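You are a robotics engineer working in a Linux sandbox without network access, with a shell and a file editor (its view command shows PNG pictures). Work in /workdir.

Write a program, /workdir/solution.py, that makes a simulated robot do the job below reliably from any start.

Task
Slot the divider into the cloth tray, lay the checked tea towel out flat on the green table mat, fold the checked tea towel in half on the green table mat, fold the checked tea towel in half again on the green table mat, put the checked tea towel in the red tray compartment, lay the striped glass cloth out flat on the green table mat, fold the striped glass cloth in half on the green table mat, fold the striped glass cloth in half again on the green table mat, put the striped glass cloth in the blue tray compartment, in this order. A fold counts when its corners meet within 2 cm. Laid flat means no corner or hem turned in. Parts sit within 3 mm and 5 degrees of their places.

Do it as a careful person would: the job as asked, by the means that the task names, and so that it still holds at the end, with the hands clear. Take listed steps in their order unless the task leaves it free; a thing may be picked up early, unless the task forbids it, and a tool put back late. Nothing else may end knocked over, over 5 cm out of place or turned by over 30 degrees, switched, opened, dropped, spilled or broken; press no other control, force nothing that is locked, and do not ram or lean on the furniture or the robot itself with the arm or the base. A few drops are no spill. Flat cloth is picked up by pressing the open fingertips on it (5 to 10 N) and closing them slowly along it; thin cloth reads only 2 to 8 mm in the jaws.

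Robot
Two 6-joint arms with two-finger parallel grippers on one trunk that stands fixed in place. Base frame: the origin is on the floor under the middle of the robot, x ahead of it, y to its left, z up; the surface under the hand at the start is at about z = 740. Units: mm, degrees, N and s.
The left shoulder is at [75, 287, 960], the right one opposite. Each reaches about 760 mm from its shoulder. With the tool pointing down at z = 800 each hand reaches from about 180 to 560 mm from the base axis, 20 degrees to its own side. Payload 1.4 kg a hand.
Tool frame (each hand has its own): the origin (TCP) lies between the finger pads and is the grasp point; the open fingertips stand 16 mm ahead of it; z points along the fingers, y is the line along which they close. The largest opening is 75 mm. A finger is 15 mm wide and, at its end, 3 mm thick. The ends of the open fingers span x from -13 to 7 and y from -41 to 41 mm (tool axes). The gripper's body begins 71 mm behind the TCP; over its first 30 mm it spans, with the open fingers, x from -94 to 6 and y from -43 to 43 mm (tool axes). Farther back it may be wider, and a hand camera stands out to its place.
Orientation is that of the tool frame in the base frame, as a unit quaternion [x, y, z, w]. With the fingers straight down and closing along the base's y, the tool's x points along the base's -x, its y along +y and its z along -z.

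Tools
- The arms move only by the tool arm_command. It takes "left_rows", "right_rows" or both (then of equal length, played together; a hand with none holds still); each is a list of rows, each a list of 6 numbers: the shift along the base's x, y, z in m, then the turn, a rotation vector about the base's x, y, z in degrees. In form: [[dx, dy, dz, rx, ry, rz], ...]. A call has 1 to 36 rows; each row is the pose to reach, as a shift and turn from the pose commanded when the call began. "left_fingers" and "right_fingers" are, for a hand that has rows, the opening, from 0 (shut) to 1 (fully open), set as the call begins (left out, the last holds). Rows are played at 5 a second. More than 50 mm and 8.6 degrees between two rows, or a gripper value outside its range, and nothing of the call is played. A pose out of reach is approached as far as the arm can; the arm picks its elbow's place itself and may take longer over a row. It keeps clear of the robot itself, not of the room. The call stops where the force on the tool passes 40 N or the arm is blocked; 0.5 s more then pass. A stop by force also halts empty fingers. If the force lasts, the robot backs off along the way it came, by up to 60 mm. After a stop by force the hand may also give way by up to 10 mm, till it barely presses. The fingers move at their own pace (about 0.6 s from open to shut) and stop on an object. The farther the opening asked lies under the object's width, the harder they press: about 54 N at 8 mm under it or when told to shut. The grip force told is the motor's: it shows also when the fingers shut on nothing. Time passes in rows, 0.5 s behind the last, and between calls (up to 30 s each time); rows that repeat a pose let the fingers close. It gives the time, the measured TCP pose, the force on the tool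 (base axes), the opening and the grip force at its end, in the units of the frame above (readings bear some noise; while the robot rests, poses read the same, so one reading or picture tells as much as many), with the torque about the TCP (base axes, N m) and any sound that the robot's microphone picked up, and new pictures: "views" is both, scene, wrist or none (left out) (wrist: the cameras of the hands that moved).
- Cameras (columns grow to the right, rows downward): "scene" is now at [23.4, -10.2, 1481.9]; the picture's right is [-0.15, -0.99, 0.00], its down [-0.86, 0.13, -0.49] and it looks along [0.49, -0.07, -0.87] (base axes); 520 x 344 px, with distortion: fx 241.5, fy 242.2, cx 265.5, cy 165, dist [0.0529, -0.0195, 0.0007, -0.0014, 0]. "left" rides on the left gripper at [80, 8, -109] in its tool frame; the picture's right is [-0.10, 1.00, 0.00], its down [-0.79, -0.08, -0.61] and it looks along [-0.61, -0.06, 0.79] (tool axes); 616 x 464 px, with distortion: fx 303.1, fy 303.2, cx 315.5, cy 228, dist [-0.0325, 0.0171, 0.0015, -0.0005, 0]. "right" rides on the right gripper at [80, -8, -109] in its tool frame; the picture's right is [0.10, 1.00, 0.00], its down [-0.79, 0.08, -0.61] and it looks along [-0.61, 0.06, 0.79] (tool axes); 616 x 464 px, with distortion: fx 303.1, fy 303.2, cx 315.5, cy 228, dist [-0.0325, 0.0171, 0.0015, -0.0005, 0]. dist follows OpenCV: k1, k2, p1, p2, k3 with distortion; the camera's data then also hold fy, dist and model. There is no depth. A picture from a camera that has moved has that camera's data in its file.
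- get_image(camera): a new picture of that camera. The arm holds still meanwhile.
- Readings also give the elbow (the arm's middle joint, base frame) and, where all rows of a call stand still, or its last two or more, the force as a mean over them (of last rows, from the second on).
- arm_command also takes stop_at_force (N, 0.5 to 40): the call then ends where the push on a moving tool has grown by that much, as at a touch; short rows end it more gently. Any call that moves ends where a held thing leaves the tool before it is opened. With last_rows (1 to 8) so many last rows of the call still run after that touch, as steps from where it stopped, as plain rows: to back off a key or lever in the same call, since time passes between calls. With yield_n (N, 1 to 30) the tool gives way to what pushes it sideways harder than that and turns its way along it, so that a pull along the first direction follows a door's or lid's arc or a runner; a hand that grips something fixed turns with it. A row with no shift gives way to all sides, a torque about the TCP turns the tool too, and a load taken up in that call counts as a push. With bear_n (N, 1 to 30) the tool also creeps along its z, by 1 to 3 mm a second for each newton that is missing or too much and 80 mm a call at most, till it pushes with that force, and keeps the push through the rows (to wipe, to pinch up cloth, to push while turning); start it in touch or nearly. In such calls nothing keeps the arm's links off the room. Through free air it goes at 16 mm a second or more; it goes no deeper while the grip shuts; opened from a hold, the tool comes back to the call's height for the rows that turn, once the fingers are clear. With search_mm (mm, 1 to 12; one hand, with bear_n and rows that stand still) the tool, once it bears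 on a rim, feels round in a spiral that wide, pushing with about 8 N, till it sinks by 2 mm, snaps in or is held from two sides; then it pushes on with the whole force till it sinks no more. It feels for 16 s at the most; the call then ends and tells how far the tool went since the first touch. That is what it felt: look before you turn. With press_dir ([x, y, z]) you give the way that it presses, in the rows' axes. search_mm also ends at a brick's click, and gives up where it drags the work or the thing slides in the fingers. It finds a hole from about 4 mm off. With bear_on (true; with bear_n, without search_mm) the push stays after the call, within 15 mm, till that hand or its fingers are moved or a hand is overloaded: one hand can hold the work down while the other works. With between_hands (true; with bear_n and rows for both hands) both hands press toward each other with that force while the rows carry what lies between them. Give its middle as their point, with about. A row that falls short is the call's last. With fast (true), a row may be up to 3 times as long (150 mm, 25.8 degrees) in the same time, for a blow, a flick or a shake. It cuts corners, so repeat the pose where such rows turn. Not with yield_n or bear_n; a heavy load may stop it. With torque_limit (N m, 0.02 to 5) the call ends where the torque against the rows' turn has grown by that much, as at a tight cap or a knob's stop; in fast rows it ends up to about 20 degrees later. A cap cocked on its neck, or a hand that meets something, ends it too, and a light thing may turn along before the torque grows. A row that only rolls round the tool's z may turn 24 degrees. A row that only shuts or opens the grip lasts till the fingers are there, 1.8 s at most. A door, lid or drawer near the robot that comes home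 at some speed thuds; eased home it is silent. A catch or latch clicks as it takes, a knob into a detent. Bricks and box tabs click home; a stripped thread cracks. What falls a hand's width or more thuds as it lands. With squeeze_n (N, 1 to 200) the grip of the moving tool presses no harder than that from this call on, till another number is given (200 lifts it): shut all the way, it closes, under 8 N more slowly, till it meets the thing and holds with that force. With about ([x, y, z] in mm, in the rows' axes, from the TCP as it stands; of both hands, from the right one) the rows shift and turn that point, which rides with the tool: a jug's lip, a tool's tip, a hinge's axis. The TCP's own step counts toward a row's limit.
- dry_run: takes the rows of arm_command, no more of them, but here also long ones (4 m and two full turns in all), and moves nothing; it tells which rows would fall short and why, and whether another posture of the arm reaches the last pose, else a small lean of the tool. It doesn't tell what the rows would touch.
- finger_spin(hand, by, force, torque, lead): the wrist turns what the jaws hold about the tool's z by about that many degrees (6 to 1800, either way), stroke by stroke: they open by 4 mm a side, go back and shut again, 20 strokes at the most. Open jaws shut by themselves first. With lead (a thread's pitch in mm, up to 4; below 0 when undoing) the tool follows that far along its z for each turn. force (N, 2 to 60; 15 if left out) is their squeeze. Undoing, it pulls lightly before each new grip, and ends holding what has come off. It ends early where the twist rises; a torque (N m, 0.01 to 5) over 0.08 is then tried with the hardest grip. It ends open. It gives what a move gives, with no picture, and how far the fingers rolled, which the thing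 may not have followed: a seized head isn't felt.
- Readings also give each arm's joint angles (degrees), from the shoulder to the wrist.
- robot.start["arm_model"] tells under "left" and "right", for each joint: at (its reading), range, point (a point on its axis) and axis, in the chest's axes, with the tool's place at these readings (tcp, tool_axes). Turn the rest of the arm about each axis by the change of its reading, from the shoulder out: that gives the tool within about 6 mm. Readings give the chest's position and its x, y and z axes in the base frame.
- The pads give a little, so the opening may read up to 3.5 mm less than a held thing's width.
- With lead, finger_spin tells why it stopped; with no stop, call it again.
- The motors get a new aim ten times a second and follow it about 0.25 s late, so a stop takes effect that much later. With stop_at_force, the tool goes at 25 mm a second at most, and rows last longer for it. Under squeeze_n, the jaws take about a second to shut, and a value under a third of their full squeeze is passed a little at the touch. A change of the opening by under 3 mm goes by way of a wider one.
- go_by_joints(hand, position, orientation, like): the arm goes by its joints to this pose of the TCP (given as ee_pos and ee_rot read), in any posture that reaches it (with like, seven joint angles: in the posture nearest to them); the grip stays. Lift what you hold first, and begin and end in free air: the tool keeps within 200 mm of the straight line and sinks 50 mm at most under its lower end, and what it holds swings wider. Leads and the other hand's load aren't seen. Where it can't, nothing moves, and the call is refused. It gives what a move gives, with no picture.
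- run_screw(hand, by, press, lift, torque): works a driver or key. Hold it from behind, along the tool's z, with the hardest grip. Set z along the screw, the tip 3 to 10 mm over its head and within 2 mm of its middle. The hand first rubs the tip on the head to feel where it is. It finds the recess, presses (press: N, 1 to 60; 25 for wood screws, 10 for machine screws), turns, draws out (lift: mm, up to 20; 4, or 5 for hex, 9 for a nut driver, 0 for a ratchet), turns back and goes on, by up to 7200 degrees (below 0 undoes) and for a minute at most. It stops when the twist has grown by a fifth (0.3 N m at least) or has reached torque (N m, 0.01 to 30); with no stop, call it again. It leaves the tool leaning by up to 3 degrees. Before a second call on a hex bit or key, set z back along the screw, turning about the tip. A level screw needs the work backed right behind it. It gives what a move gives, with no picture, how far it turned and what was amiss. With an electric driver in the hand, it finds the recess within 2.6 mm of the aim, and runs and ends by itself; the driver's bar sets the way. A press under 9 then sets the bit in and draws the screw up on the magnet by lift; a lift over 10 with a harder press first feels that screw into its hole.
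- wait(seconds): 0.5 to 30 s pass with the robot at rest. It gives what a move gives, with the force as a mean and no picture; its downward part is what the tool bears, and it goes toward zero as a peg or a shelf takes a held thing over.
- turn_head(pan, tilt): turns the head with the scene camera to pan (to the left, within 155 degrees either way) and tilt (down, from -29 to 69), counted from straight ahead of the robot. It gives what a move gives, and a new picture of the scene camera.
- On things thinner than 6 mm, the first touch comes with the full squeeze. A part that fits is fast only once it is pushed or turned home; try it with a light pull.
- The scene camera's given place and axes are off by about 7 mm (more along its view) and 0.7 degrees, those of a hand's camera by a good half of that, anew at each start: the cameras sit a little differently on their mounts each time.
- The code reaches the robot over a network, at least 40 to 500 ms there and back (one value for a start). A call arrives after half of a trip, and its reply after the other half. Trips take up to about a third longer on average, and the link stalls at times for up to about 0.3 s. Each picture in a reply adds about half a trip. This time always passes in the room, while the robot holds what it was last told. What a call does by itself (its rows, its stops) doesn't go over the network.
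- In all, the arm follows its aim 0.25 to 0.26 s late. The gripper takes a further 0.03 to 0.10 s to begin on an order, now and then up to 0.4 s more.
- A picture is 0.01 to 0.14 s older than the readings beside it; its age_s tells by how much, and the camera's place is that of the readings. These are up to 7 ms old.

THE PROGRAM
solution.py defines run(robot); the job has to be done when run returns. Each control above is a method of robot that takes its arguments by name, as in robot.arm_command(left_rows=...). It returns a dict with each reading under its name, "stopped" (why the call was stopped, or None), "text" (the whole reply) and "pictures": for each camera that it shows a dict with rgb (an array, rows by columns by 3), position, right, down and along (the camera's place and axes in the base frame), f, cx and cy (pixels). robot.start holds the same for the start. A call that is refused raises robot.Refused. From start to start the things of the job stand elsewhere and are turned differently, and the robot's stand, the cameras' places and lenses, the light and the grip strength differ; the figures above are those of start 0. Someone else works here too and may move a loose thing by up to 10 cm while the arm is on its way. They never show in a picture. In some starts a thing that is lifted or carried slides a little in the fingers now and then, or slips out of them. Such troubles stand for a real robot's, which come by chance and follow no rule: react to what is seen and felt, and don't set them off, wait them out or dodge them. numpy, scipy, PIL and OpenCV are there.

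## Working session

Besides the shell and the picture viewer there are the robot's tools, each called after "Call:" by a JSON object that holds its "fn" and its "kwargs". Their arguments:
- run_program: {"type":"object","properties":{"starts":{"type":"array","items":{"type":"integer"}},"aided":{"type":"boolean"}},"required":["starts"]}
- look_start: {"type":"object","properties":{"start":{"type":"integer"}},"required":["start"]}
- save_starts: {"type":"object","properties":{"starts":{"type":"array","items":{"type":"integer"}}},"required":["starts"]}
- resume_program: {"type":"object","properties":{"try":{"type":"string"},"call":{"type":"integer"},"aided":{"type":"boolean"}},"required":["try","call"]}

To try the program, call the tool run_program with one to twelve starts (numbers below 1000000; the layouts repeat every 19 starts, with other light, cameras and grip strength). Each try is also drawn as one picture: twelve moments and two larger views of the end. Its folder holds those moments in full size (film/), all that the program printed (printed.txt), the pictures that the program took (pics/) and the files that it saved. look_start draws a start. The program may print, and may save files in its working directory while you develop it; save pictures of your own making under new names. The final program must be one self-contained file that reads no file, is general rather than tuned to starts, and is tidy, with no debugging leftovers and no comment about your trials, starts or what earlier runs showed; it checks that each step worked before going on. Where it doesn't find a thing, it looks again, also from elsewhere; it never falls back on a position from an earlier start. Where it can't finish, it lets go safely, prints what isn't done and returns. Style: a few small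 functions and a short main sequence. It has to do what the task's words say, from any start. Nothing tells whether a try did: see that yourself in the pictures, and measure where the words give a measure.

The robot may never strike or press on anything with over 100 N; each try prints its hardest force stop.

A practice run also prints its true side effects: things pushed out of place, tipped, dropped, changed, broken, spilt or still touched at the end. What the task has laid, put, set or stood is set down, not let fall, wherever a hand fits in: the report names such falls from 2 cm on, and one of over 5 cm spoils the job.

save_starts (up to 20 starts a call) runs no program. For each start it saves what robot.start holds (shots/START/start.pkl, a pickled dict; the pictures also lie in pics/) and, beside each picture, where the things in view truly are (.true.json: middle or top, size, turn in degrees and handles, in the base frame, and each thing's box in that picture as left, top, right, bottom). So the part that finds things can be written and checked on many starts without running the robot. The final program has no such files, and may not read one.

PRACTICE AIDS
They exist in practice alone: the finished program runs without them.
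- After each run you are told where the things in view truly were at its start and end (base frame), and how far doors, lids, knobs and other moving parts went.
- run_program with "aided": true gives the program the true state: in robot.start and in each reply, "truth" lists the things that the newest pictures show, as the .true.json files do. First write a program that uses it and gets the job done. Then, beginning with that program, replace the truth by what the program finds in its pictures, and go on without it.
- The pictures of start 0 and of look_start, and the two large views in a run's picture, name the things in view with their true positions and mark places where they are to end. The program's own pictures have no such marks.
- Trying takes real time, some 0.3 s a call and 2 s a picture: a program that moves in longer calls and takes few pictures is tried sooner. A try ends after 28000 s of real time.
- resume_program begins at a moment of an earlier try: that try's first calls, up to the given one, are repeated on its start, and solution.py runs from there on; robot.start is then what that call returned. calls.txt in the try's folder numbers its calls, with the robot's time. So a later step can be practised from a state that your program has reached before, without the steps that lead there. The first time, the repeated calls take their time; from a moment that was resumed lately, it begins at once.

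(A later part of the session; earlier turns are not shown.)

```bash
cd /workdir; cat dev/p3_cloth.py dev/p4_fold.py
```

```text
# ---------------------------------------------------------------- seeing cloth

def closed(mask, radius):
    return ndi.distance_transform_edt(ndi.distance_transform_edt(~mask) <= radius) > radius


def cloth_mask(plan, mat, colour):
    """The cloth of that colour: on the mat all that is not green, beside it what its pattern spans."""
    beside_tray = (plan.places - mat[0]) @ unit(mat[1] - mat[0]) > -30
    own = blobs(dyed(plan.rgb, colour) & beside_tray, 60 / plan.step ** 2)
    other = blobs(dyed(plan.rgb, "blue" if colour == "red" else "red") & beside_tray, 60 / plan.step ** 2)
    mask = closed(own, 24 / plan.step) | within(mat, plan.places, 4) & ~is_green(plan.rgb) & plan.seen
    if other.any():
        mask &= ndi.distance_transform_edt(~own) < ndi.distance_transform_edt(~other)
    labels, count = ndi.label(ndi.binary_opening(mask, iterations=2))
    votes = np.bincount(labels[own], minlength=count + 2)[1:]
    return ndi.binary_fill_holes(labels == 1 + votes.argmax()) if votes.max() * plan.step ** 2 > 1500 else None


def four_corners(border):
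    """The widest quadrangle within a border, anticlockwise, with blurred corners sharpened."""
    hull = cv2.convexHull(border.astype(np.float32))[:, 0].astype(float)
    cross = hull[:, None, 0] * hull[:, 1] - hull[:, None, 1] * hull[:, 0]
    areas = cross[:, :, None] + cross[None] + cross.T[:, None]
    i, j = np.unravel_index(np.ptp(areas, axis=2).argmax(), cross.shape)
    corners = hull[[i, areas[i, j].argmin(), j, areas[i, j].argmax()]]
    sharp = corners.copy()
    for k, corner in enumerate(corners):
        distances, lines = np.linalg.norm(border - corner, axis=1), []
        sides = [unit(corners[(k + turn_by) % 4] - corner) for turn_by in (-1, 1)]
        for side, other in (sides, sides[::-1]):
            run = border[(distances > 10) & (distances < 45) & ((border - corner) @ (side - other) > 0)]
            if len(run) > 5:
                normal = np.linalg.svd(run - run.mean(0))[2][1]
                lines.append(np.r_[normal, normal @ run.mean(0)])
        if len(lines) == 2:
            meeting = np.linalg.lstsq(np.array(lines)[:, :2], np.array(lines)[:, 2], rcond=None)[0]
            if np.linalg.norm(meeting - corner) < 8:
                sharp[k] = meeting
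    return sharp


def matched(corners, goal):
    """The corners in the order of the goal's."""
    return max((np.roll(corners, k, 0) for k in range(4)), key=lambda c: ((c - c.mean(0)) * (goal - goal.mean(0))).sum())


def yaw_of(corners):
    return heading(corners[0] + corners[1] - corners[2] - corners[3] - left_of(corners[1] + corners[2] - corners[0] - corners[3]))


def sides_of(corners):
    """Lengths of the far, left, near and right sides."""
    return np.linalg.norm(np.roll(corners, -1, 0) - corners, axis=1)


class Shape:
    """A cloth's outline on the table; its corners run anticlockwise from the far right one."""

    def __init__(self, plan, mask, mat):
        self.border, self.area = plan.border(mask), mask.sum() * plan.step ** 2
        self.middle, self.on_mat = plan.places[mask].mean(0), within(mat, plan.places[mask]).mean()
        self.corners = matched(four_corners(self.border), mat)

    def depths(self, points):
        """How far the points lie inside the outline."""
        return np.array([cv2.pointPolygonTest(self.border.astype(np.float32), tuple(map(float, p)), True) for p in points])

    def fit(self, size):
        """The rectangle of that size that hugs the outline best, and by how much each side falls short of it."""
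        def outside(pose):
            local = (self.border[::3] - pose[:2]) @ np.array([towards(pose[2]), towards(pose[2] + 90)]).T
            return (np.abs(local) - np.divide(size, 2)).max(1)

        pose = least_squares(lambda x: np.where((d := outside(x)) > 0, d, -3 * np.log1p(np.abs(d) / 3)),
                             np.r_[self.corners.mean(0), yaw_of(self.corners)], diff_step=None, x_scale=[1, 1, 0.3]).x
        corners = rectangle(pose, pose[2], size)
        return corners, np.array([-self.depths(np.linspace(corners[k], corners[(k + 1) % 4], 25)) for k in range(4)])

    def span(self, a, b):
        """Where the line through two points leaves the cloth."""
        along = unit(b - a)
        reach = ((self.border - a) @ along)[np.abs((self.border - a) @ left_of(along)) < 10]
        return a + along * (reach.min() + 2), a + along * (reach.max() - 2)
# ---------------------------------------------------------------- handling cloth

FAR, NEAR = [1, 0], [2, 3]                          # pairs of corners, the left one first


def tip(xy, height, axes, push=0.0):
    """A pose given by its fingertips and their height over the mat."""
    return at(xy, MAT_Z + height) - axes @ TIP, axes, push


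def stance(arm, xy, yaw=None, lean=0):
    """The most upright axes, from that lean on, with both fingertips level that reach a spot on the table."""
    for tried in range(lean, 48, 3):
        axes = facing(arm.bearing(xy) if yaw is None else yaw, tried)
        if arm.reaches(*tip(xy, 0, axes)[:2]):
            return axes
    raise Mishap("a spot on the cloth is out of reach")


def rolled(arm, axes, angle):
    """The axes with the wrist swung to its own side, away from the other arm."""
    return turn([-arm.sign * angle, 0, 0]) @ axes


def touch(rig, spots, opening, push, roll=0):
    """Sets the open fingertips of {arm: (xy, axes)} on the cloth."""
    rig.move({arm: [tip(xy, 75, rolled(arm, axes, roll)), tip(xy, 25, axes)] for arm, (xy, axes) in spots.items()},
             fingers=dict.fromkeys(spots, opening), squeeze_n=200)
    rig.move({arm: [tip(xy, 8, axes)] for arm, (xy, axes) in spots.items()}, speed=50, hold=1)
    aims = {arm: xy + (arm.aim[0] - arm.pose[0])[:2] for arm, (xy, _) in spots.items()}
    rig.move({arm: [tip(aims[arm], 2, axes, push)] for arm, (_, axes) in spots.items()}, speed=50, hold=1)


def check_hold(arms):
    if any(arm.width < 0.45 for arm in arms):
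        raise Mishap("the fingers hold no cloth")


def pinch(rig, spots, opening=50, roll=0, least=1.0):
    """Bunches the cloth between the fingers, at least so thick."""
    for push in (7, 10):
        touch(rig, spots, opening, push, roll)
        rig.grip(dict.fromkeys(spots, 0), squeeze=6, rows=8 if opening > 55 else 6)
        rig.grip(dict.fromkeys(spots, 0), squeeze=50)
        spots = {arm: spot for arm, spot in spots.items() if arm.width < least}
        if not spots:
            return
        rig.grip(dict.fromkeys(spots, opening))
    raise Mishap("the fingers catch too little cloth")


def sweep_off(rig, arms, way):
    """Eases the fingers open and draws them off a fold, upwards and along `way`."""
    poses = {arm: arm.aim for arm in arms}
    for ahead, height, opening, speed in ((6, 0, 18, 30), (36, 22, 18, 60), (42, 60, 45, 100)):
        rig.move({arm: [(place + at(ahead * way, height), axes)] for arm, (place, axes) in poses.items()},
                 speed=speed, hold=int(height == 0), fingers=dict.fromkeys(arms, opening))


def unpinch(rig, spots, opening, ways):
    """Presses the pinches of {arm: (xy, axes)} down and opens them out along their ways."""
    rig.move({arm: [tip(xy, 1, axes, 5)] for arm, (xy, axes) in spots.items()}, speed=50, hold=1)
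    rig.move({arm: [tip(xy + ways[arm], 1, axes, 5)] for arm, (xy, axes) in spots.items()},
             speed=120, hold=3, fingers=dict.fromkeys(spots, opening), squeeze_n=200)


def inset(corners, k, depth):
    return corners[k] + depth * (unit(corners[(k + 1) % 4] - corners[k]) + unit(corners[k - 1] - corners[k]))


def fetch(rig, corners, goal, lift):
    """Draws the cloth towards the goal by its leading corner, lifted or under the fingertips, along its diagonal at the last."""
    k = ((goal - goal.mean(0)) @ (goal.mean(0) - corners.mean(0))).argmax()
    start, end = inset(corners, k, 22 if lift else 16), inset(goal, k, 20 if lift else 10)
    bend = np.array([start[0], end[1] + np.clip(start[1] - end[1], *np.multiply([-0.8, 0.8], abs(end[0] - start[0])))])
    way = np.vstack([np.linspace(start, bend, 5), np.linspace(bend, end, 7)[1:]])
    arm = rig.left if np.linalg.norm(start - rig.right.points[0, :2]) > 590 else rig.right
    way = [xy for xy in way if np.linalg.norm(xy - arm.points[0, :2]) < 620] or [start]
    axes = stance(arm, start)
    if not lift:
        touch(rig, {arm: (start, axes)}, 8, 5)
        rig.move({arm: [tip(xy, 0, axes, 5) for xy in way]}, speed=110, hold=1)
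        rig.move({arm: [raised(arm.pose, 40)]}, speed=100)
        return
    pinch(rig, {arm: (start, axes)})
    rig.move({arm: [tip(start, 20, axes)] + [tip(xy, 25, axes) for xy in way] + [tip(way[-1], 4, axes)]}, speed=150, hold=1)
    rig.grip({arm: 40})


def stroke(rig, ways, push=4):
    """Slides the cloth under the fingertips, {arm: (from, to)}."""
    axes = {arm: stance(arm, max(way, key=lambda xy: np.linalg.norm(xy - arm.points[0, :2])), arm.bearing(way[0]))
            for arm, way in ways.items()}
    touch(rig, {arm: (way[0], axes[arm]) for arm, way in ways.items()}, 8, push)
    rig.move({arm: [tip(way[1], 0, axes[arm], push)] for arm, way in ways.items()}, speed=70, hold=1)
    rig.move({arm: [raised(arm.pose, 40)] for arm in ways}, speed=100)


def smooth(rig, corners, goal):
    """Strokes the two corners that are the most amiss to their places, and a little outwards."""
    amiss = goal - corners
    need = np.linalg.norm(amiss, axis=1) + (amiss * (goal - goal.mean(0))).sum(1) / 250
    pair = max((NEAR, FAR, [1, 3], [2, 0]), key=lambda pair: need[pair].sum())
    stroke(rig, {arm: (inset(corners, k, 12), inset(goal, k, 11) + unit(amiss[k]) * min(4, np.linalg.norm(amiss[k]) / 2)
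                       + 7 * unit(goal[k] - goal[other])) for arm, k, other in zip(rig.arms, pair, pair[::-1])})


def hang(rig, corners, goal, pair):
    """Lifts the cloth clear by two neighbouring corners and trails it down flat; by the far ones, in over the table's edge."""
    ahead, depth = unit(goal[0] - goal[3]), np.linalg.norm(goal[0] - goal[3]) - 20
    way, spots, ends = ahead if pair == FAR else -ahead, {}, {}
    for arm, k, other in zip(rig.arms, pair, pair[::-1]):
        along = unit(corners[other] - corners[k])
        inward = left_of(along) * np.sign(left_of(along) @ (corners.mean(0) - corners[k]))
        spots[arm] = (xy := corners[k] + 38 * along + 24 * inward), stance(arm, xy, wrap(heading(inward), 180), 12)
        ends[arm] = goal[k] - 51 * arm.sign * left_of(ahead) - 20 * way

    def carry(*steps, **options):
        rig.move({arm: [tip(xy - back * way, height, facing(heading(ahead), lean)) for back, height, lean in steps]
                  for arm, xy in ends.items()}, **options)
        check_hold(ends)

    pinch(rig, spots, 40)
    rig.move({arm: [raised(arm.aim, 60)] for arm in ends}, speed=100)
    if pair == FAR:
        carry((0.6 * depth, depth + 40, 20), speed=170)
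        carry((depth + 80, depth + 50, 12), (depth + 80, depth - 65, 12), (0.4 * depth, 50, 45), (50, 25, 45), (8, 10, 45), speed=150)
    else:
        carry((0.5 * depth, depth + 40, 12), speed=170)
        carry((depth + 30, depth + 30, 12), (depth, depth - 15, 12), (0.4 * depth, 50, 12), (50, 25, 0), (8, 10, 0), speed=150)
    axes = facing(heading(ahead), 45 if pair == FAR else 0)
    unpinch(rig, {arm: (xy, axes) for arm, xy in ends.items()}, 48, {arm: 22 * arm.sign * left_of(ahead) + 4 * way for arm in ends})
    rig.move({arm: [raised(arm.pose, 25), raised(arm.pose, 70)] for arm in ends}, speed=100, fingers=dict.fromkeys(ends, 60))


def fold_sideways(rig, shape, size):
    """Lifts the cloth by the ends of its middle line, which runs away from the robot, and lays it down doubled."""
    left, right, corners = rig.left, rig.right, shape.corners
    near, far = shape.span(corners[2:].mean(0), corners[:2].mean(0))
    along, lay = unit(far - near), -left_of(unit(far - near))
    near, far = near + 26 * along + DBG.o[0] * lay, far - 24 * along + DBG.o[1] * lay
    spots = {right: (far, stance(right, far, heading(along) + DBG.yaw1, 30)), left: (near, stance(left, near, heading(along) + DBG.yaw1, 24))}
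    drop = size[1] / 2 - 14

    def carry(*steps, **options):
        rig.move({arm: [tip(xy + (ahead - drop / 2) * lay - arm.sign * spread * along, height,
                            rolled(arm, turn([0, 0, -DBG.yaw1]) @ axes, rolls[arm is right]))
                        for ahead, height, spread, *rolls in steps] for arm, (xy, axes) in spots.items()}, **options)
        check_hold(spots)

    pinch(rig, {right: spots[right]}, 44)
    rig.move({right: [tip(far, 5, spots[right][1]), tip(far, 8, rolled(right, spots[right][1], 30))]})
    pinch(rig, {left: spots[left]}, 44, roll=10)
    carry((drop / 2, 25, 0, 15, 25), (drop / 2, 50, 2, 15, 25), (drop / 2, drop + 22, 2, 15, 25), (-18, drop + 22, 2, 15, 25),
          speed=100, hold=3)
    carry((12, drop - 10, 2, 15, 25), (0.78 * drop, 0.25 * drop, 2, 10, 30), (drop + 2, 12, 2, 3, 40), (drop + 12, 8, 0, 0, 40),
          speed=80, hold=1)
    sweep_off(rig, spots, lay)


def fold_crossways(rig, shape, size):
    """Lifts the doubled cloth by the ends of its middle line, hands facing each other, and trails it down towards the robot."""
    far, near = shape.corners[FAR], shape.corners[NEAR]
    ends = shape.span(*(np.mean(shape.span(share @ far, share @ near), 0) for share in np.array([[0.85, 0.15], [0.15, 0.85]])))
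    along, lay = unit(ends[1] - ends[0]), -left_of(unit(ends[1] - ends[0]))
    depth, lean = (24, 24) if size[1] > 180 else (18, 38)
    spots = {arm: (xy := end + arm.sign * depth * along + DBG.o[2 + (arm is rig.right)] * lay, stance(arm, xy, heading(arm.sign * along), lean))
             for arm, end in zip(rig.arms, ends)}
    drop, last = size[0] / 2 - 36, np.mean(ends, 0)[0] - (rig.mat_centre[0] - MAT_SIZE[0] / 2 + 75)
    first = last - drop - 15

    def carry(*steps, **options):
        rig.move({arm: [tip(xy + ahead * lay - arm.sign * spread * along, height, turn(tilt * at(left_of(lay), 0)) @ axes)
                        for ahead, height, spread, tilt in steps] for arm, (xy, axes) in spots.items()}, **options)
        check_hold(spots)

    pinch(rig, spots, 72, least=2.5)
    DBG.say("PINCH2", [a.width for a in spots], [(a.pose[0] + a.pose[1] @ TIP)[:2] - spots[a][0] for a in spots], [spots[a][0] for a in spots])  #DBG
    carry((0, 25, 0, 0), (0, 55, 4, 0), speed=100, hold=1)
    DBG.tent(rig)  #DBG
    carry((0, drop + 25, 4, 10), (first - 110, drop + 25, 4, 30), speed=100, hold=2)
    DBG.crop(rig, "hang2")  #DBG
    carry((first - 110, drop + 5, 4, 30), (first, drop - 20, 4, 30), (first + 0.4 * drop, 0.6 * drop, 4, 38),
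          (first + 0.8 * drop, 0.28 * drop, 4, 45), (last - 8, 12, 4, 45), (last, 9, 0, 45), speed=70, hold=1)
    sweep_off(rig, spots, lay)


def slide(rig, corners, middle, yaw):
    """Slides the folded cloth over the mat under the right hand's spread fingertips."""
    arm, start = rig.right, corners.mean(0)
    axes = stance(arm, max(start, middle, key=lambda xy: np.linalg.norm(xy - arm.points[0, :2])), yaw)
    touch(rig, {arm: (start, turn([0, 0, yaw_of(corners) - yaw]) @ axes)}, 70, 4)
    rig.move({arm: [tip(middle + 6 * unit(middle - start), 2, axes, 4)]}, speed=70, hold=1)
    rig.move({arm: [raised(arm.pose, 50)]}, speed=100)


def take_edge(rig, edge, outward, axes, opening):
    """Pinches up a folded edge between a finger on the mat and one on the cloth; gives the spot that is held."""
    arm, spot = rig.right, edge - (opening - 14) * outward

    def tilted(width):
        return turn(min(10, np.degrees(3.2 / width)) * at(left_of(outward), 0)) @ axes

    touch(rig, {arm: (spot + opening / 2 * outward, tilted(opening))}, opening, 7)
    for width in np.arange(opening - 8, 9, -8):         # the finger on the cloth stays put, so that the layers do not roll
        rig.play({arm: [tip(spot + (width / 2 - 4) * outward, 2, tilted(width), 7)]}, hold=1, fingers={arm: width}, squeeze_n=200)
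    rig.grip({arm: 0}, squeeze=50)
    rig.move({arm: [tip(spot + 4 * outward, 20, axes)]}, speed=90)
    return spot + 4 * outward


def draw_in(rig, shape, place, yaw, opening, least):
    """Takes the folded cloth by its right edge, at least so thick, and draws it over the tray's wall to its place."""
    arm, way, outward = rig.right, towards(yaw - 90), towards(yaw_of(shape.corners) - 90)
    back, edge = shape.span(shape.middle, shape.middle + outward)
    end = place + way * (np.linalg.norm(edge - back) / 2 - opening + 20)
    axes = stance(arm, end, yaw)
    first = stance(arm, edge, yaw_of(shape.corners), round(np.degrees(np.arccos(-axes[2, 2]))))
    start = take_edge(rig, edge + 2 * outward, outward, first, opening)
    DBG.say("EDGE", arm.width)  #DBG
    DBG.img("edge", rig.look(arm).rgb[60:260, 175:455])  #DBG
    if arm.width < least:
        rig.move({arm: [tip(start + 6 * outward, 8, first)]}, speed=60)
        sweep_off(rig, [arm], outward)
        raise Mishap("the fingers catch only some of the layers")
    rig.move({arm: [tip(start + 45 * outward, 85, axes), tip(end - 130 * way, 85, axes)]}, speed=90)
    check_hold([arm])
    rig.move({arm: [tip(end - 30 * way, 60, axes), tip(end, 30, axes), tip(end, 14, axes)]}, speed=90, hold=1)
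    rig.grip({arm: 22})
    rig.move({arm: [tip(end + 24 * way, 16, axes), tip(end + 26 * way, 75, axes)]}, speed=60)
```

```bash
cd /workdir; cat dev/p5_job.py dev/p2_divider.py
```

```text
# ---------------------------------------------------------------- the job

def see(rig, colour, wide=False):
    """The outline of the cloth of that colour, with the hands out of the way."""
    def finder(view):
        plan = Plan(view)
        mask = cloth_mask(plan, rig.mat, colour)
        DBG.top(view, "top", res=1.6, box=(250, 740, -290, 330))  #DBG
        return None if mask is None else Shape(plan, mask, rig.mat)

    rig.park(wide=wide)
    return search(rig, finder, colour + " cloth", rig.left)


def let_go(rig):
    """Sets down on the mat what the fingers hold, and opens them."""
    tips = {arm: arm.aim[0] + arm.aim[1] @ TIP for arm in rig.arms if 0.45 < arm.width < 15}
    if tips and max(place[2] for place in tips.values()) > MAT_Z + 15:
        middle = np.mean(list(tips.values()), 0)
        shift = np.clip(middle[:2], rig.mat_centre - [60, 60], rig.mat_centre + [-20, 60]) - middle[:2]
        rig.play({arm: [tip(place[:2] + shift / 2, max(place[2] - MAT_Z, 90), facing(0, 12)), tip(place[:2] + shift, 12, facing(0, 24))]
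                  for arm, place in tips.items()}, speed=120, hold=1)
    rig.grip(dict.fromkeys(rig.arms, 40))


def attempt(rig, step, *arguments):
    done = succeeds(step, rig, *arguments)
    if not done:
        let_go(rig)
    return done


def lay_flat(rig, colour, size):
    """Works on the cloth till it lies flat by the mat's near edge; gives its outline."""
    goal = rectangle(rig.mat_centre + ((size[0] - MAT_SIZE[0]) / 2 + 30) * towards(rig.mat_yaw), rig.mat_yaw, size)
    pairs, faults = [FAR, NEAR], []
    for step in range(20):
        shape = see(rig, colour, wide=step == 0)
        corners, short = shape.fit(size)
        placed = np.linalg.norm(corners - goal, axis=1).max() < 20 and within(rig.mat, corners, 4).all()
        fault = max(short.max(), (np.tile(size[::-1], 2) - sides_of(shape.corners)).max())
        DBG.say("flat?", colour, f"on {shape.on_mat:.2f} area {shape.area / np.prod(size):.2f}", short.max(1), sides_of(shape.corners), (corners - goal).mean(0), yaw_of(corners), placed)  #DBG
        if placed and fault < 9 + len(faults):
            return shape
        if shape.on_mat < 0.5:
            attempt(rig, fetch, shape.corners, goal + [0.18 * (goal.mean(0) - shape.middle)[0], size[1] / 3 - 90], size[1] > 300)
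        elif len(faults) < 2 or len(faults) < 6 and (fault < 20 or fault < faults[-2] - 10):
            faults.append(fault)
            attempt(rig, smooth, shape.corners, corners if placed else goal)
        else:
            attempt(rig, hang, shape.corners, goal, pairs[0])
            pairs, faults = pairs[::-1], []
    raise Trouble("it would not lie flat")


def fold_twice(rig, colour, size):
    """Lays the cloth flat and folds it twice; gives its outline."""
    shape = lay_flat(rig, colour, size)
    DBG.mark(rig, "flat" + colour)  #DBG
    for fold, share in ((fold_sideways, (1, 0.5)), (fold_crossways, (0.5, 1))):
        if not attempt(rig, fold, shape, size):
            raise Trouble("a fold failed")
        shape, size = see(rig, colour), np.multiply(size, share)
        DBG.folded(rig, colour, shape, size, share)  #DBG
    return shape


def put_away(rig, colour, shape, free):
    """Brings the folded cloth level with its compartment and draws it in."""
    rig.park(wide=True)
    tray = search(rig, lambda view: spot_tray(view, rig.mat_yaw, free), "tray", rig.right)
    place, yaw = (tray[0] + tray[1][:, 0] * FLOOR_AT[colour])[:2], heading(tray[1][:, 0])
    for opening, least in ((56, 2.6), (64, 2.6), (64, 0.5)):
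        if abs((shape.middle - place) @ towards(yaw)) > 25 or (shape.middle - place) @ towards(yaw + 90) < 270:
            attempt(rig, slide, shape.corners, place + 300 * towards(yaw + 90), yaw)
            shape = see(rig, colour)
        if attempt(rig, draw_in, shape, place, yaw, opening, least):
            break
        shape = see(rig, colour)
    else:
        raise Trouble("it is not in its compartment")
    DBG.over(rig, place, "put")  #DBG


def run(robot):
    robot = DBG.wrap(robot)  #DBG
    rig, left_to_do = Rig(robot), ["the divider", "the checked tea towel", "the striped glass cloth"]
    try:
        rig.park(wide=True)
        find_mat(rig)
        for arm in rig.arms:
            calibrate(rig, arm)
            rig.park(wide=True)
        DBG.mark(rig, "cal")  #DBG
        slot_divider(rig)
        left_to_do.pop(0)
        for size, free in (((300, 400), ("red", "blue")), ((280, 280), ("blue",))):
            put_away(rig, free[0], fold_twice(rig, free[0], size), free)
            left_to_do.pop(0)
    except Trouble as trouble:
        let_go(rig)
        print(f"Not done: {', '.join(left_to_do)} ({trouble}).")
        DBG.say("TROUBLE", trouble)  #DBG
    rig.park(wide=True)
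# ---------------------------------------------------------------- tray and divider

FLOOR_Z, RIM_Z = 746.0, 780.0
TRAY_INSIDE = (378.0, 238.0)
FLOOR_SIZE, FLOOR_AT = (173.0, 234.0), {"red": 100.5, "blue": -100.5}
DIVIDER = np.array([236.0, 14.0, 52.0])
BOX = np.array([[x, y, z] for x in (-0.5, 0.5) for y in (-0.5, 0.5) for z in (-0.5, 0.5)])


def beyond(view, rays, corners):
    """By about how many pixels the rays pass outside the convex body with these corners."""
    local = (corners - view.place) @ view.axes
    planes = np.cross(local[:, None], local).reshape(-1, 3)
    planes = planes[((planes @ local.T).max(1) < 1e-3) & planes.any(1)]
    return 300 * (rays @ planes.T / np.hypot(planes[:, 0], planes[:, 1])).max(1)


def fit_pose(misfit, pose, spread):
    """The pose near the given one that fits best, and its points' median misfit."""
    def errors(x, scale):
        misses = misfit(*remounted(*pose, x * spread))
        return np.r_[np.sign(misses) * scale * np.sqrt(np.log1p((misses / scale) ** 2) * 40 / len(misses)), x]

    x = np.zeros(6)
    for scale in (12, 4, 1.5):
        x = least_squares(errors, x, args=(scale,), max_nfev=15).x
    pose = remounted(*pose, x * spread)
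    return pose, np.median(np.abs(misfit(*pose)))


def thinned(points, count=250):
    return points[::len(points) // count + 1]


def fit_tray(view, guess, colours=("red", "blue"), divider=None):
    """The tray's pose (middle of its floor) from where its coloured floors meet wood, or None."""
    rays = {}
    for colour in colours:
        points, _, _, outer = outline(view.rgb, blobs(ndi.binary_opening(dyed(view.rgb, colour, 2.1), iterations=2), 300))
        keep = np.linalg.norm(view.ground(points, FLOOR_Z) - (guess[0] + guess[1][:, 0] * FLOOR_AT[colour])[:2], axis=1) < 175
        if divider:
            keep &= beyond(view, view.rays(points), divider[0] + BOX * DIVIDER @ divider[1].T) > 9
        rays[colour] = view.rays(thinned(points[keep & (outer[:, 1] > 1.15 * outer[:, 2])]))
    if sum(map(len, rays.values())) < 60:
        return None

    def misfit(place, axes):
        rim = place + (BOX[::2] * [*TRAY_INSIDE, 0] + UP * (RIM_Z - FLOOR_Z)) @ axes.T
        floors = {c: place + (BOX[::2] * [*FLOOR_SIZE, 0] + [FLOOR_AT[c], 0, 0]) @ axes.T for c in rays}
        return np.concatenate([np.maximum(beyond(view, rays[c], floors[c]), beyond(view, rays[c], rim)) for c in rays])

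    pose, miss = fit_pose(misfit, guess, np.array([10, 10, 1.5, 0.3, 0.3, 3]))
    DBG.say("tray", pose[0], turn_vector(pose[1]), miss)  #DBG
    return pose if miss < 1.5 else None


def spot_tray(view, yaw, colours=("red", "blue")):
    plan, middles = Plan(view, FLOOR_Z, box=(250, 890, -640, -100)), []
    for colour in colours:
        plain = ndi.distance_transform_edt(dyed(plan.rgb, colour, 1.9) & plan.seen) * plan.step > 35
        if not plain.any():
            return None
        middles.append(plan.places[plain].mean(0))
    yaw = heading(middles[0] - middles[1]) if len(middles) == 2 else yaw
    middle = np.mean([m - FLOOR_AT[c] * towards(yaw) for c, m in zip(colours, middles)], 0)
    return fit_tray(view, (at(middle, FLOOR_Z), turn([0, 0, yaw])), colours)


def is_dark_wood(rgb):
    r, g, b = cv2.GaussianBlur(rgb.astype(np.float32), (0, 0), 0.8).transpose(2, 0, 1) + 2
    return (g < 85) & (r > 1.02 * g) & (r < 2 * g) & (r > 1.22 * b) & (g > b)


def off_tray(view, rays, tray):
    shell = tray[0] + (BOX * [TRAY_INSIDE[0] + 12, TRAY_INSIDE[1] + 12, RIM_Z - TABLE_Z] + 14 * UP) @ tray[1].T
    return beyond(view, rays, shell) > 1.5


def fit_divider(view, guess, spread, tray=None):
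    """The divider's pose (its middle) from its dark outline, leaving out what may be the tray's wall; or None."""
    points, _, inner, outer = outline(view.rgb, blobs(ndi.binary_opening(is_dark_wood(view.rgb)), 60), 3.0)
    if len(points) < 40:
        return None
    rays = view.rays(points)
    near = np.abs(beyond(view, rays, guess[0] + BOX * DIVIDER @ guess[1].T)) < 4 + 4500 / np.linalg.norm(guess[0] - view.place)
    rays = thinned(rays[near & (outer.max(1) > 1.25 * inner.max(1)) & (tray is None or off_tray(view, rays, tray))])
    if len(rays) < 40:
        return None
    pose, miss = fit_pose(lambda place, axes: beyond(view, rays, place + BOX * DIVIDER @ axes.T), guess, np.array(spread))
    DBG.say("divider", pose[0], heading(pose[1][:, 0]), pose[1][2, :2] * 57.3, miss, len(rays))  #DBG
    DBG.box(view, rays, pose[0] + BOX * DIVIDER @ pose[1].T)  #DBG
    return pose if miss < 1 + 300 / np.linalg.norm(pose[0] - view.place) else None


def spot_divider(view, tray):
    """The divider where it stands outside the tray."""
    z = TABLE_Z + DIVIDER[2] / 2
    plan = Plan(view, z, 3.0, (280, 880, -600, 200))
    free = off_tray(view, view.rays(plan.pixels), tray).reshape(plan.seen.shape)
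    dark = plan.redraw(is_dark_wood(view.rgb).astype(np.float32)) * free
    cells, best = np.stack(np.mgrid[-52:53, -52:53], -1) * plan.step, (0.35, None, None)
    for yaw in range(-90, 90, 2):
        along, across = np.abs(cells @ towards(yaw)), np.abs(cells @ towards(yaw + 90))
        bar, ring = (along < 130) & (across < 13), (along < 150) & (across < 30)
        score = cv2.filter2D(dark, -1, bar / bar.sum() - 0.5 * (ring & ~bar) / (ring & ~bar).sum())
        if score.max() > best[0]:
            best = score.max(), plan.places.reshape(-1, 2)[score.argmax()], yaw
    DBG.say("bar", best)  #DBG
    return None if best[1] is None else fit_divider(view, (at(best[1], z), turn([0, 0, best[2]])), [8, 8, 0, 0, 0, 3], tray)


# How the hand holds the divider: from above, near the end that its camera sees.
HOLD = np.array([-62.0, 0.0, 19.0]), facing(0, 20)


def joined(pose, relative):
    return pose[0] + pose[1] @ relative[0], pose[1] @ relative[1]


def inverse(pose):
    return -pose[1].T @ pose[0], pose[1].T


def raised(pose, height):
    return pose[0] + height * UP, pose[1]


def take_divider(rig, tray, divider):
    """Grips the divider; gives its pose, or None."""
    arm = rig.right
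    for back, height in ((35, 60), (18, 36)):
        rig.play({arm: [joined(divider, (HOLD[0] + [-back, 0, height], HOLD[1]))]}, hold=2, fingers={arm: 34}, squeeze_n=200)
        divider = fit_divider(rig.look(arm), divider, [8, 8, 0, 0, 0, 3], tray)
        if divider is None:
            return None
    if rig.play({arm: [raised(joined(divider, HOLD), 28), joined(divider, HOLD)]}, speed=60, hold=1):
        return None
    rig.grip({arm: 0}, rows=3)
    return divider if 9 < arm.width < 17 else None


def slot_pose(tray, along=0.0, across=0.0, lift=0.0, tilt=0.0, swing=0.0):
    """A pose of the divider, counted from its seat at the lower corner of the end by the mat."""
    seat, corner = tray[1] @ turn([0, 0, -90]), DIVIDER * [0.5, 0, 0.5]
    axes = seat @ turn([0, 0, swing]) @ turn([0, -tilt, 0])
    return tray[0] + seat @ [along - corner[0], across, lift] + axes @ corner, axes


def slot_state(tray, pose):
    """The five numbers of slot_pose for a pose of the divider."""
    place, axes = joined(inverse(slot_pose(tray)), pose)
    corner = DIVIDER * [0.5, 0, 0.5]
    return np.r_[place + corner - axes @ corner, np.degrees(np.arcsin(axes[2, 0])), heading(axes[:, 0])]


def wiggle(start, end, swing, rows=18):
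    """Slot states from start to end, with a swing about them that dies away."""
    return [np.add(start, np.subtract(end, start) * min(1, 1.3 * k / rows)) + np.multiply(swing, np.sin(k * 1.05) * min(1, (rows - k) / 6))
            for k in range(1, rows + 1)]


def insert_divider(rig, tray):
    """Sets one end of the held divider into its slot, draws it to the wall and lowers the other end."""
    arm, held, rim = rig.right, inverse(HOLD), RIM_Z - FLOOR_Z

    def go(states, **options):
        rig.move({arm: [joined(slot_pose(tray, *state), inverse(held)) for state in states]}, **options)
        DBG.say("slot", np.array(states[-1], float), slot_state(tray, joined(arm.pose, held)))  #DBG
        if arm.width < 9:
            raise Mishap("the divider has left the fingers")
        return slot_state(tray, joined(arm.pose, held))

    rig.move({arm: [raised(arm.aim, max(5.0, RIM_Z + 63 - arm.aim[0][2]))]}, speed=80)
    go([(14, 32, rim + 14, 6, 0)], speed=120, hold=2)
    view = rig.look(arm)
    held = joined(inverse(arm.pose), fit_divider(view, joined(arm.pose, held), [6, 1, 1, 0, 0, 0.5]) or joined(arm.pose, held))
    tray = fit_tray(view, tray, divider=joined(arm.pose, held)) or tray
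    DBG.say("held", joined(HOLD, held)[0], turn_vector(joined(HOLD, held)[1]))  #DBG
    go([(9, 0, rim + 12, 6, 0)], speed=60)
    for short, width in ((9, 4), (13, 7), (24, 4)):
        if go(wiggle((short, 0, rim + 4, 6, 0), (short, 0, 20, 6, 0), (0, width, 0, 0, 0)))[2] < 27:
            break
    else:
        raise Mishap("the divider's end rests on the rim")
    for start, end, width in ((short, -8, short / 5), (5, -5, 5), (6, -5, 9)):
        if go(wiggle((start, 0, 20, 6, 0), (end, 0, 20, 6, 0), (0, width, 0, 0, 0), 12 if end < -5 else 18))[0] < 2.5:
            break
    if go(wiggle((-7, 0, 20, 6, 0), (-7, 0, 14, 0, 0), (0, 0, 0, 0, 1.5)))[3] > 3:
        go(wiggle((-9, 0, 14, 0, 0), (-9, 0, 14, 0, 0), (0, 0, 0, 0, 3)))
    _, _, lift, tilt, _ = go([(0, 0, -7, 0, 0)], speed=30, hold=2)
    rig.look(arm)  #DBG
    if lift > 16 or tilt > 1.6:
        raise Mishap("the divider does not go down")


def divider_is_seated(rig, tray):
    arm = rig.right
    rig.play({arm: [(at(tray[0][:2] - [40, 0], 880), facing(0, 12))]}, hold=2)
    view = rig.look(arm)
    tray = fit_tray(view, tray, divider=slot_pose(tray)) or tray
    seen = fit_divider(view, slot_pose(tray), [0, 0, 5, 0, 3, 0])
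    return seen is not None and -9 < seen[0][2] - slot_pose(tray)[0][2] < 2 and abs(seen[1][2, 0]) < 0.025


def succeeds(step, *arguments):
    try:
        step(*arguments)
    except Mishap as mishap:
        print(f"{step.__name__}: {mishap}")
        DBG.say("MISHAP", step.__name__, mishap)  #DBG
        return False
    return True


def slot_divider(rig):
    arm = rig.right
    for _ in range(5):
        tray = search(rig, lambda view: spot_tray(view, rig.mat_yaw), "tray", arm)
        stand = take_divider(rig, tray, search(rig, lambda view: spot_divider(view, tray), "divider", arm))
        if stand and not any(succeeds(insert_divider, rig, tray) for _ in range(3) if arm.width > 9) and arm.width > 9:
            rig.play({arm: [raised(arm.aim, RIM_Z + 85 - arm.aim[0][2]), raised(joined(stand, HOLD), 80), raised(joined(stand, HOLD), -2)]},
                     speed=80, hold=2)
        rig.grip({arm: 34})
        rig.play({arm: [raised(arm.aim, 60)]})
        seated = stand and divider_is_seated(rig, tray)
        rig.park(wide=True)
        if seated:
            return
    raise Trouble("the divider would not go into its slot")
```

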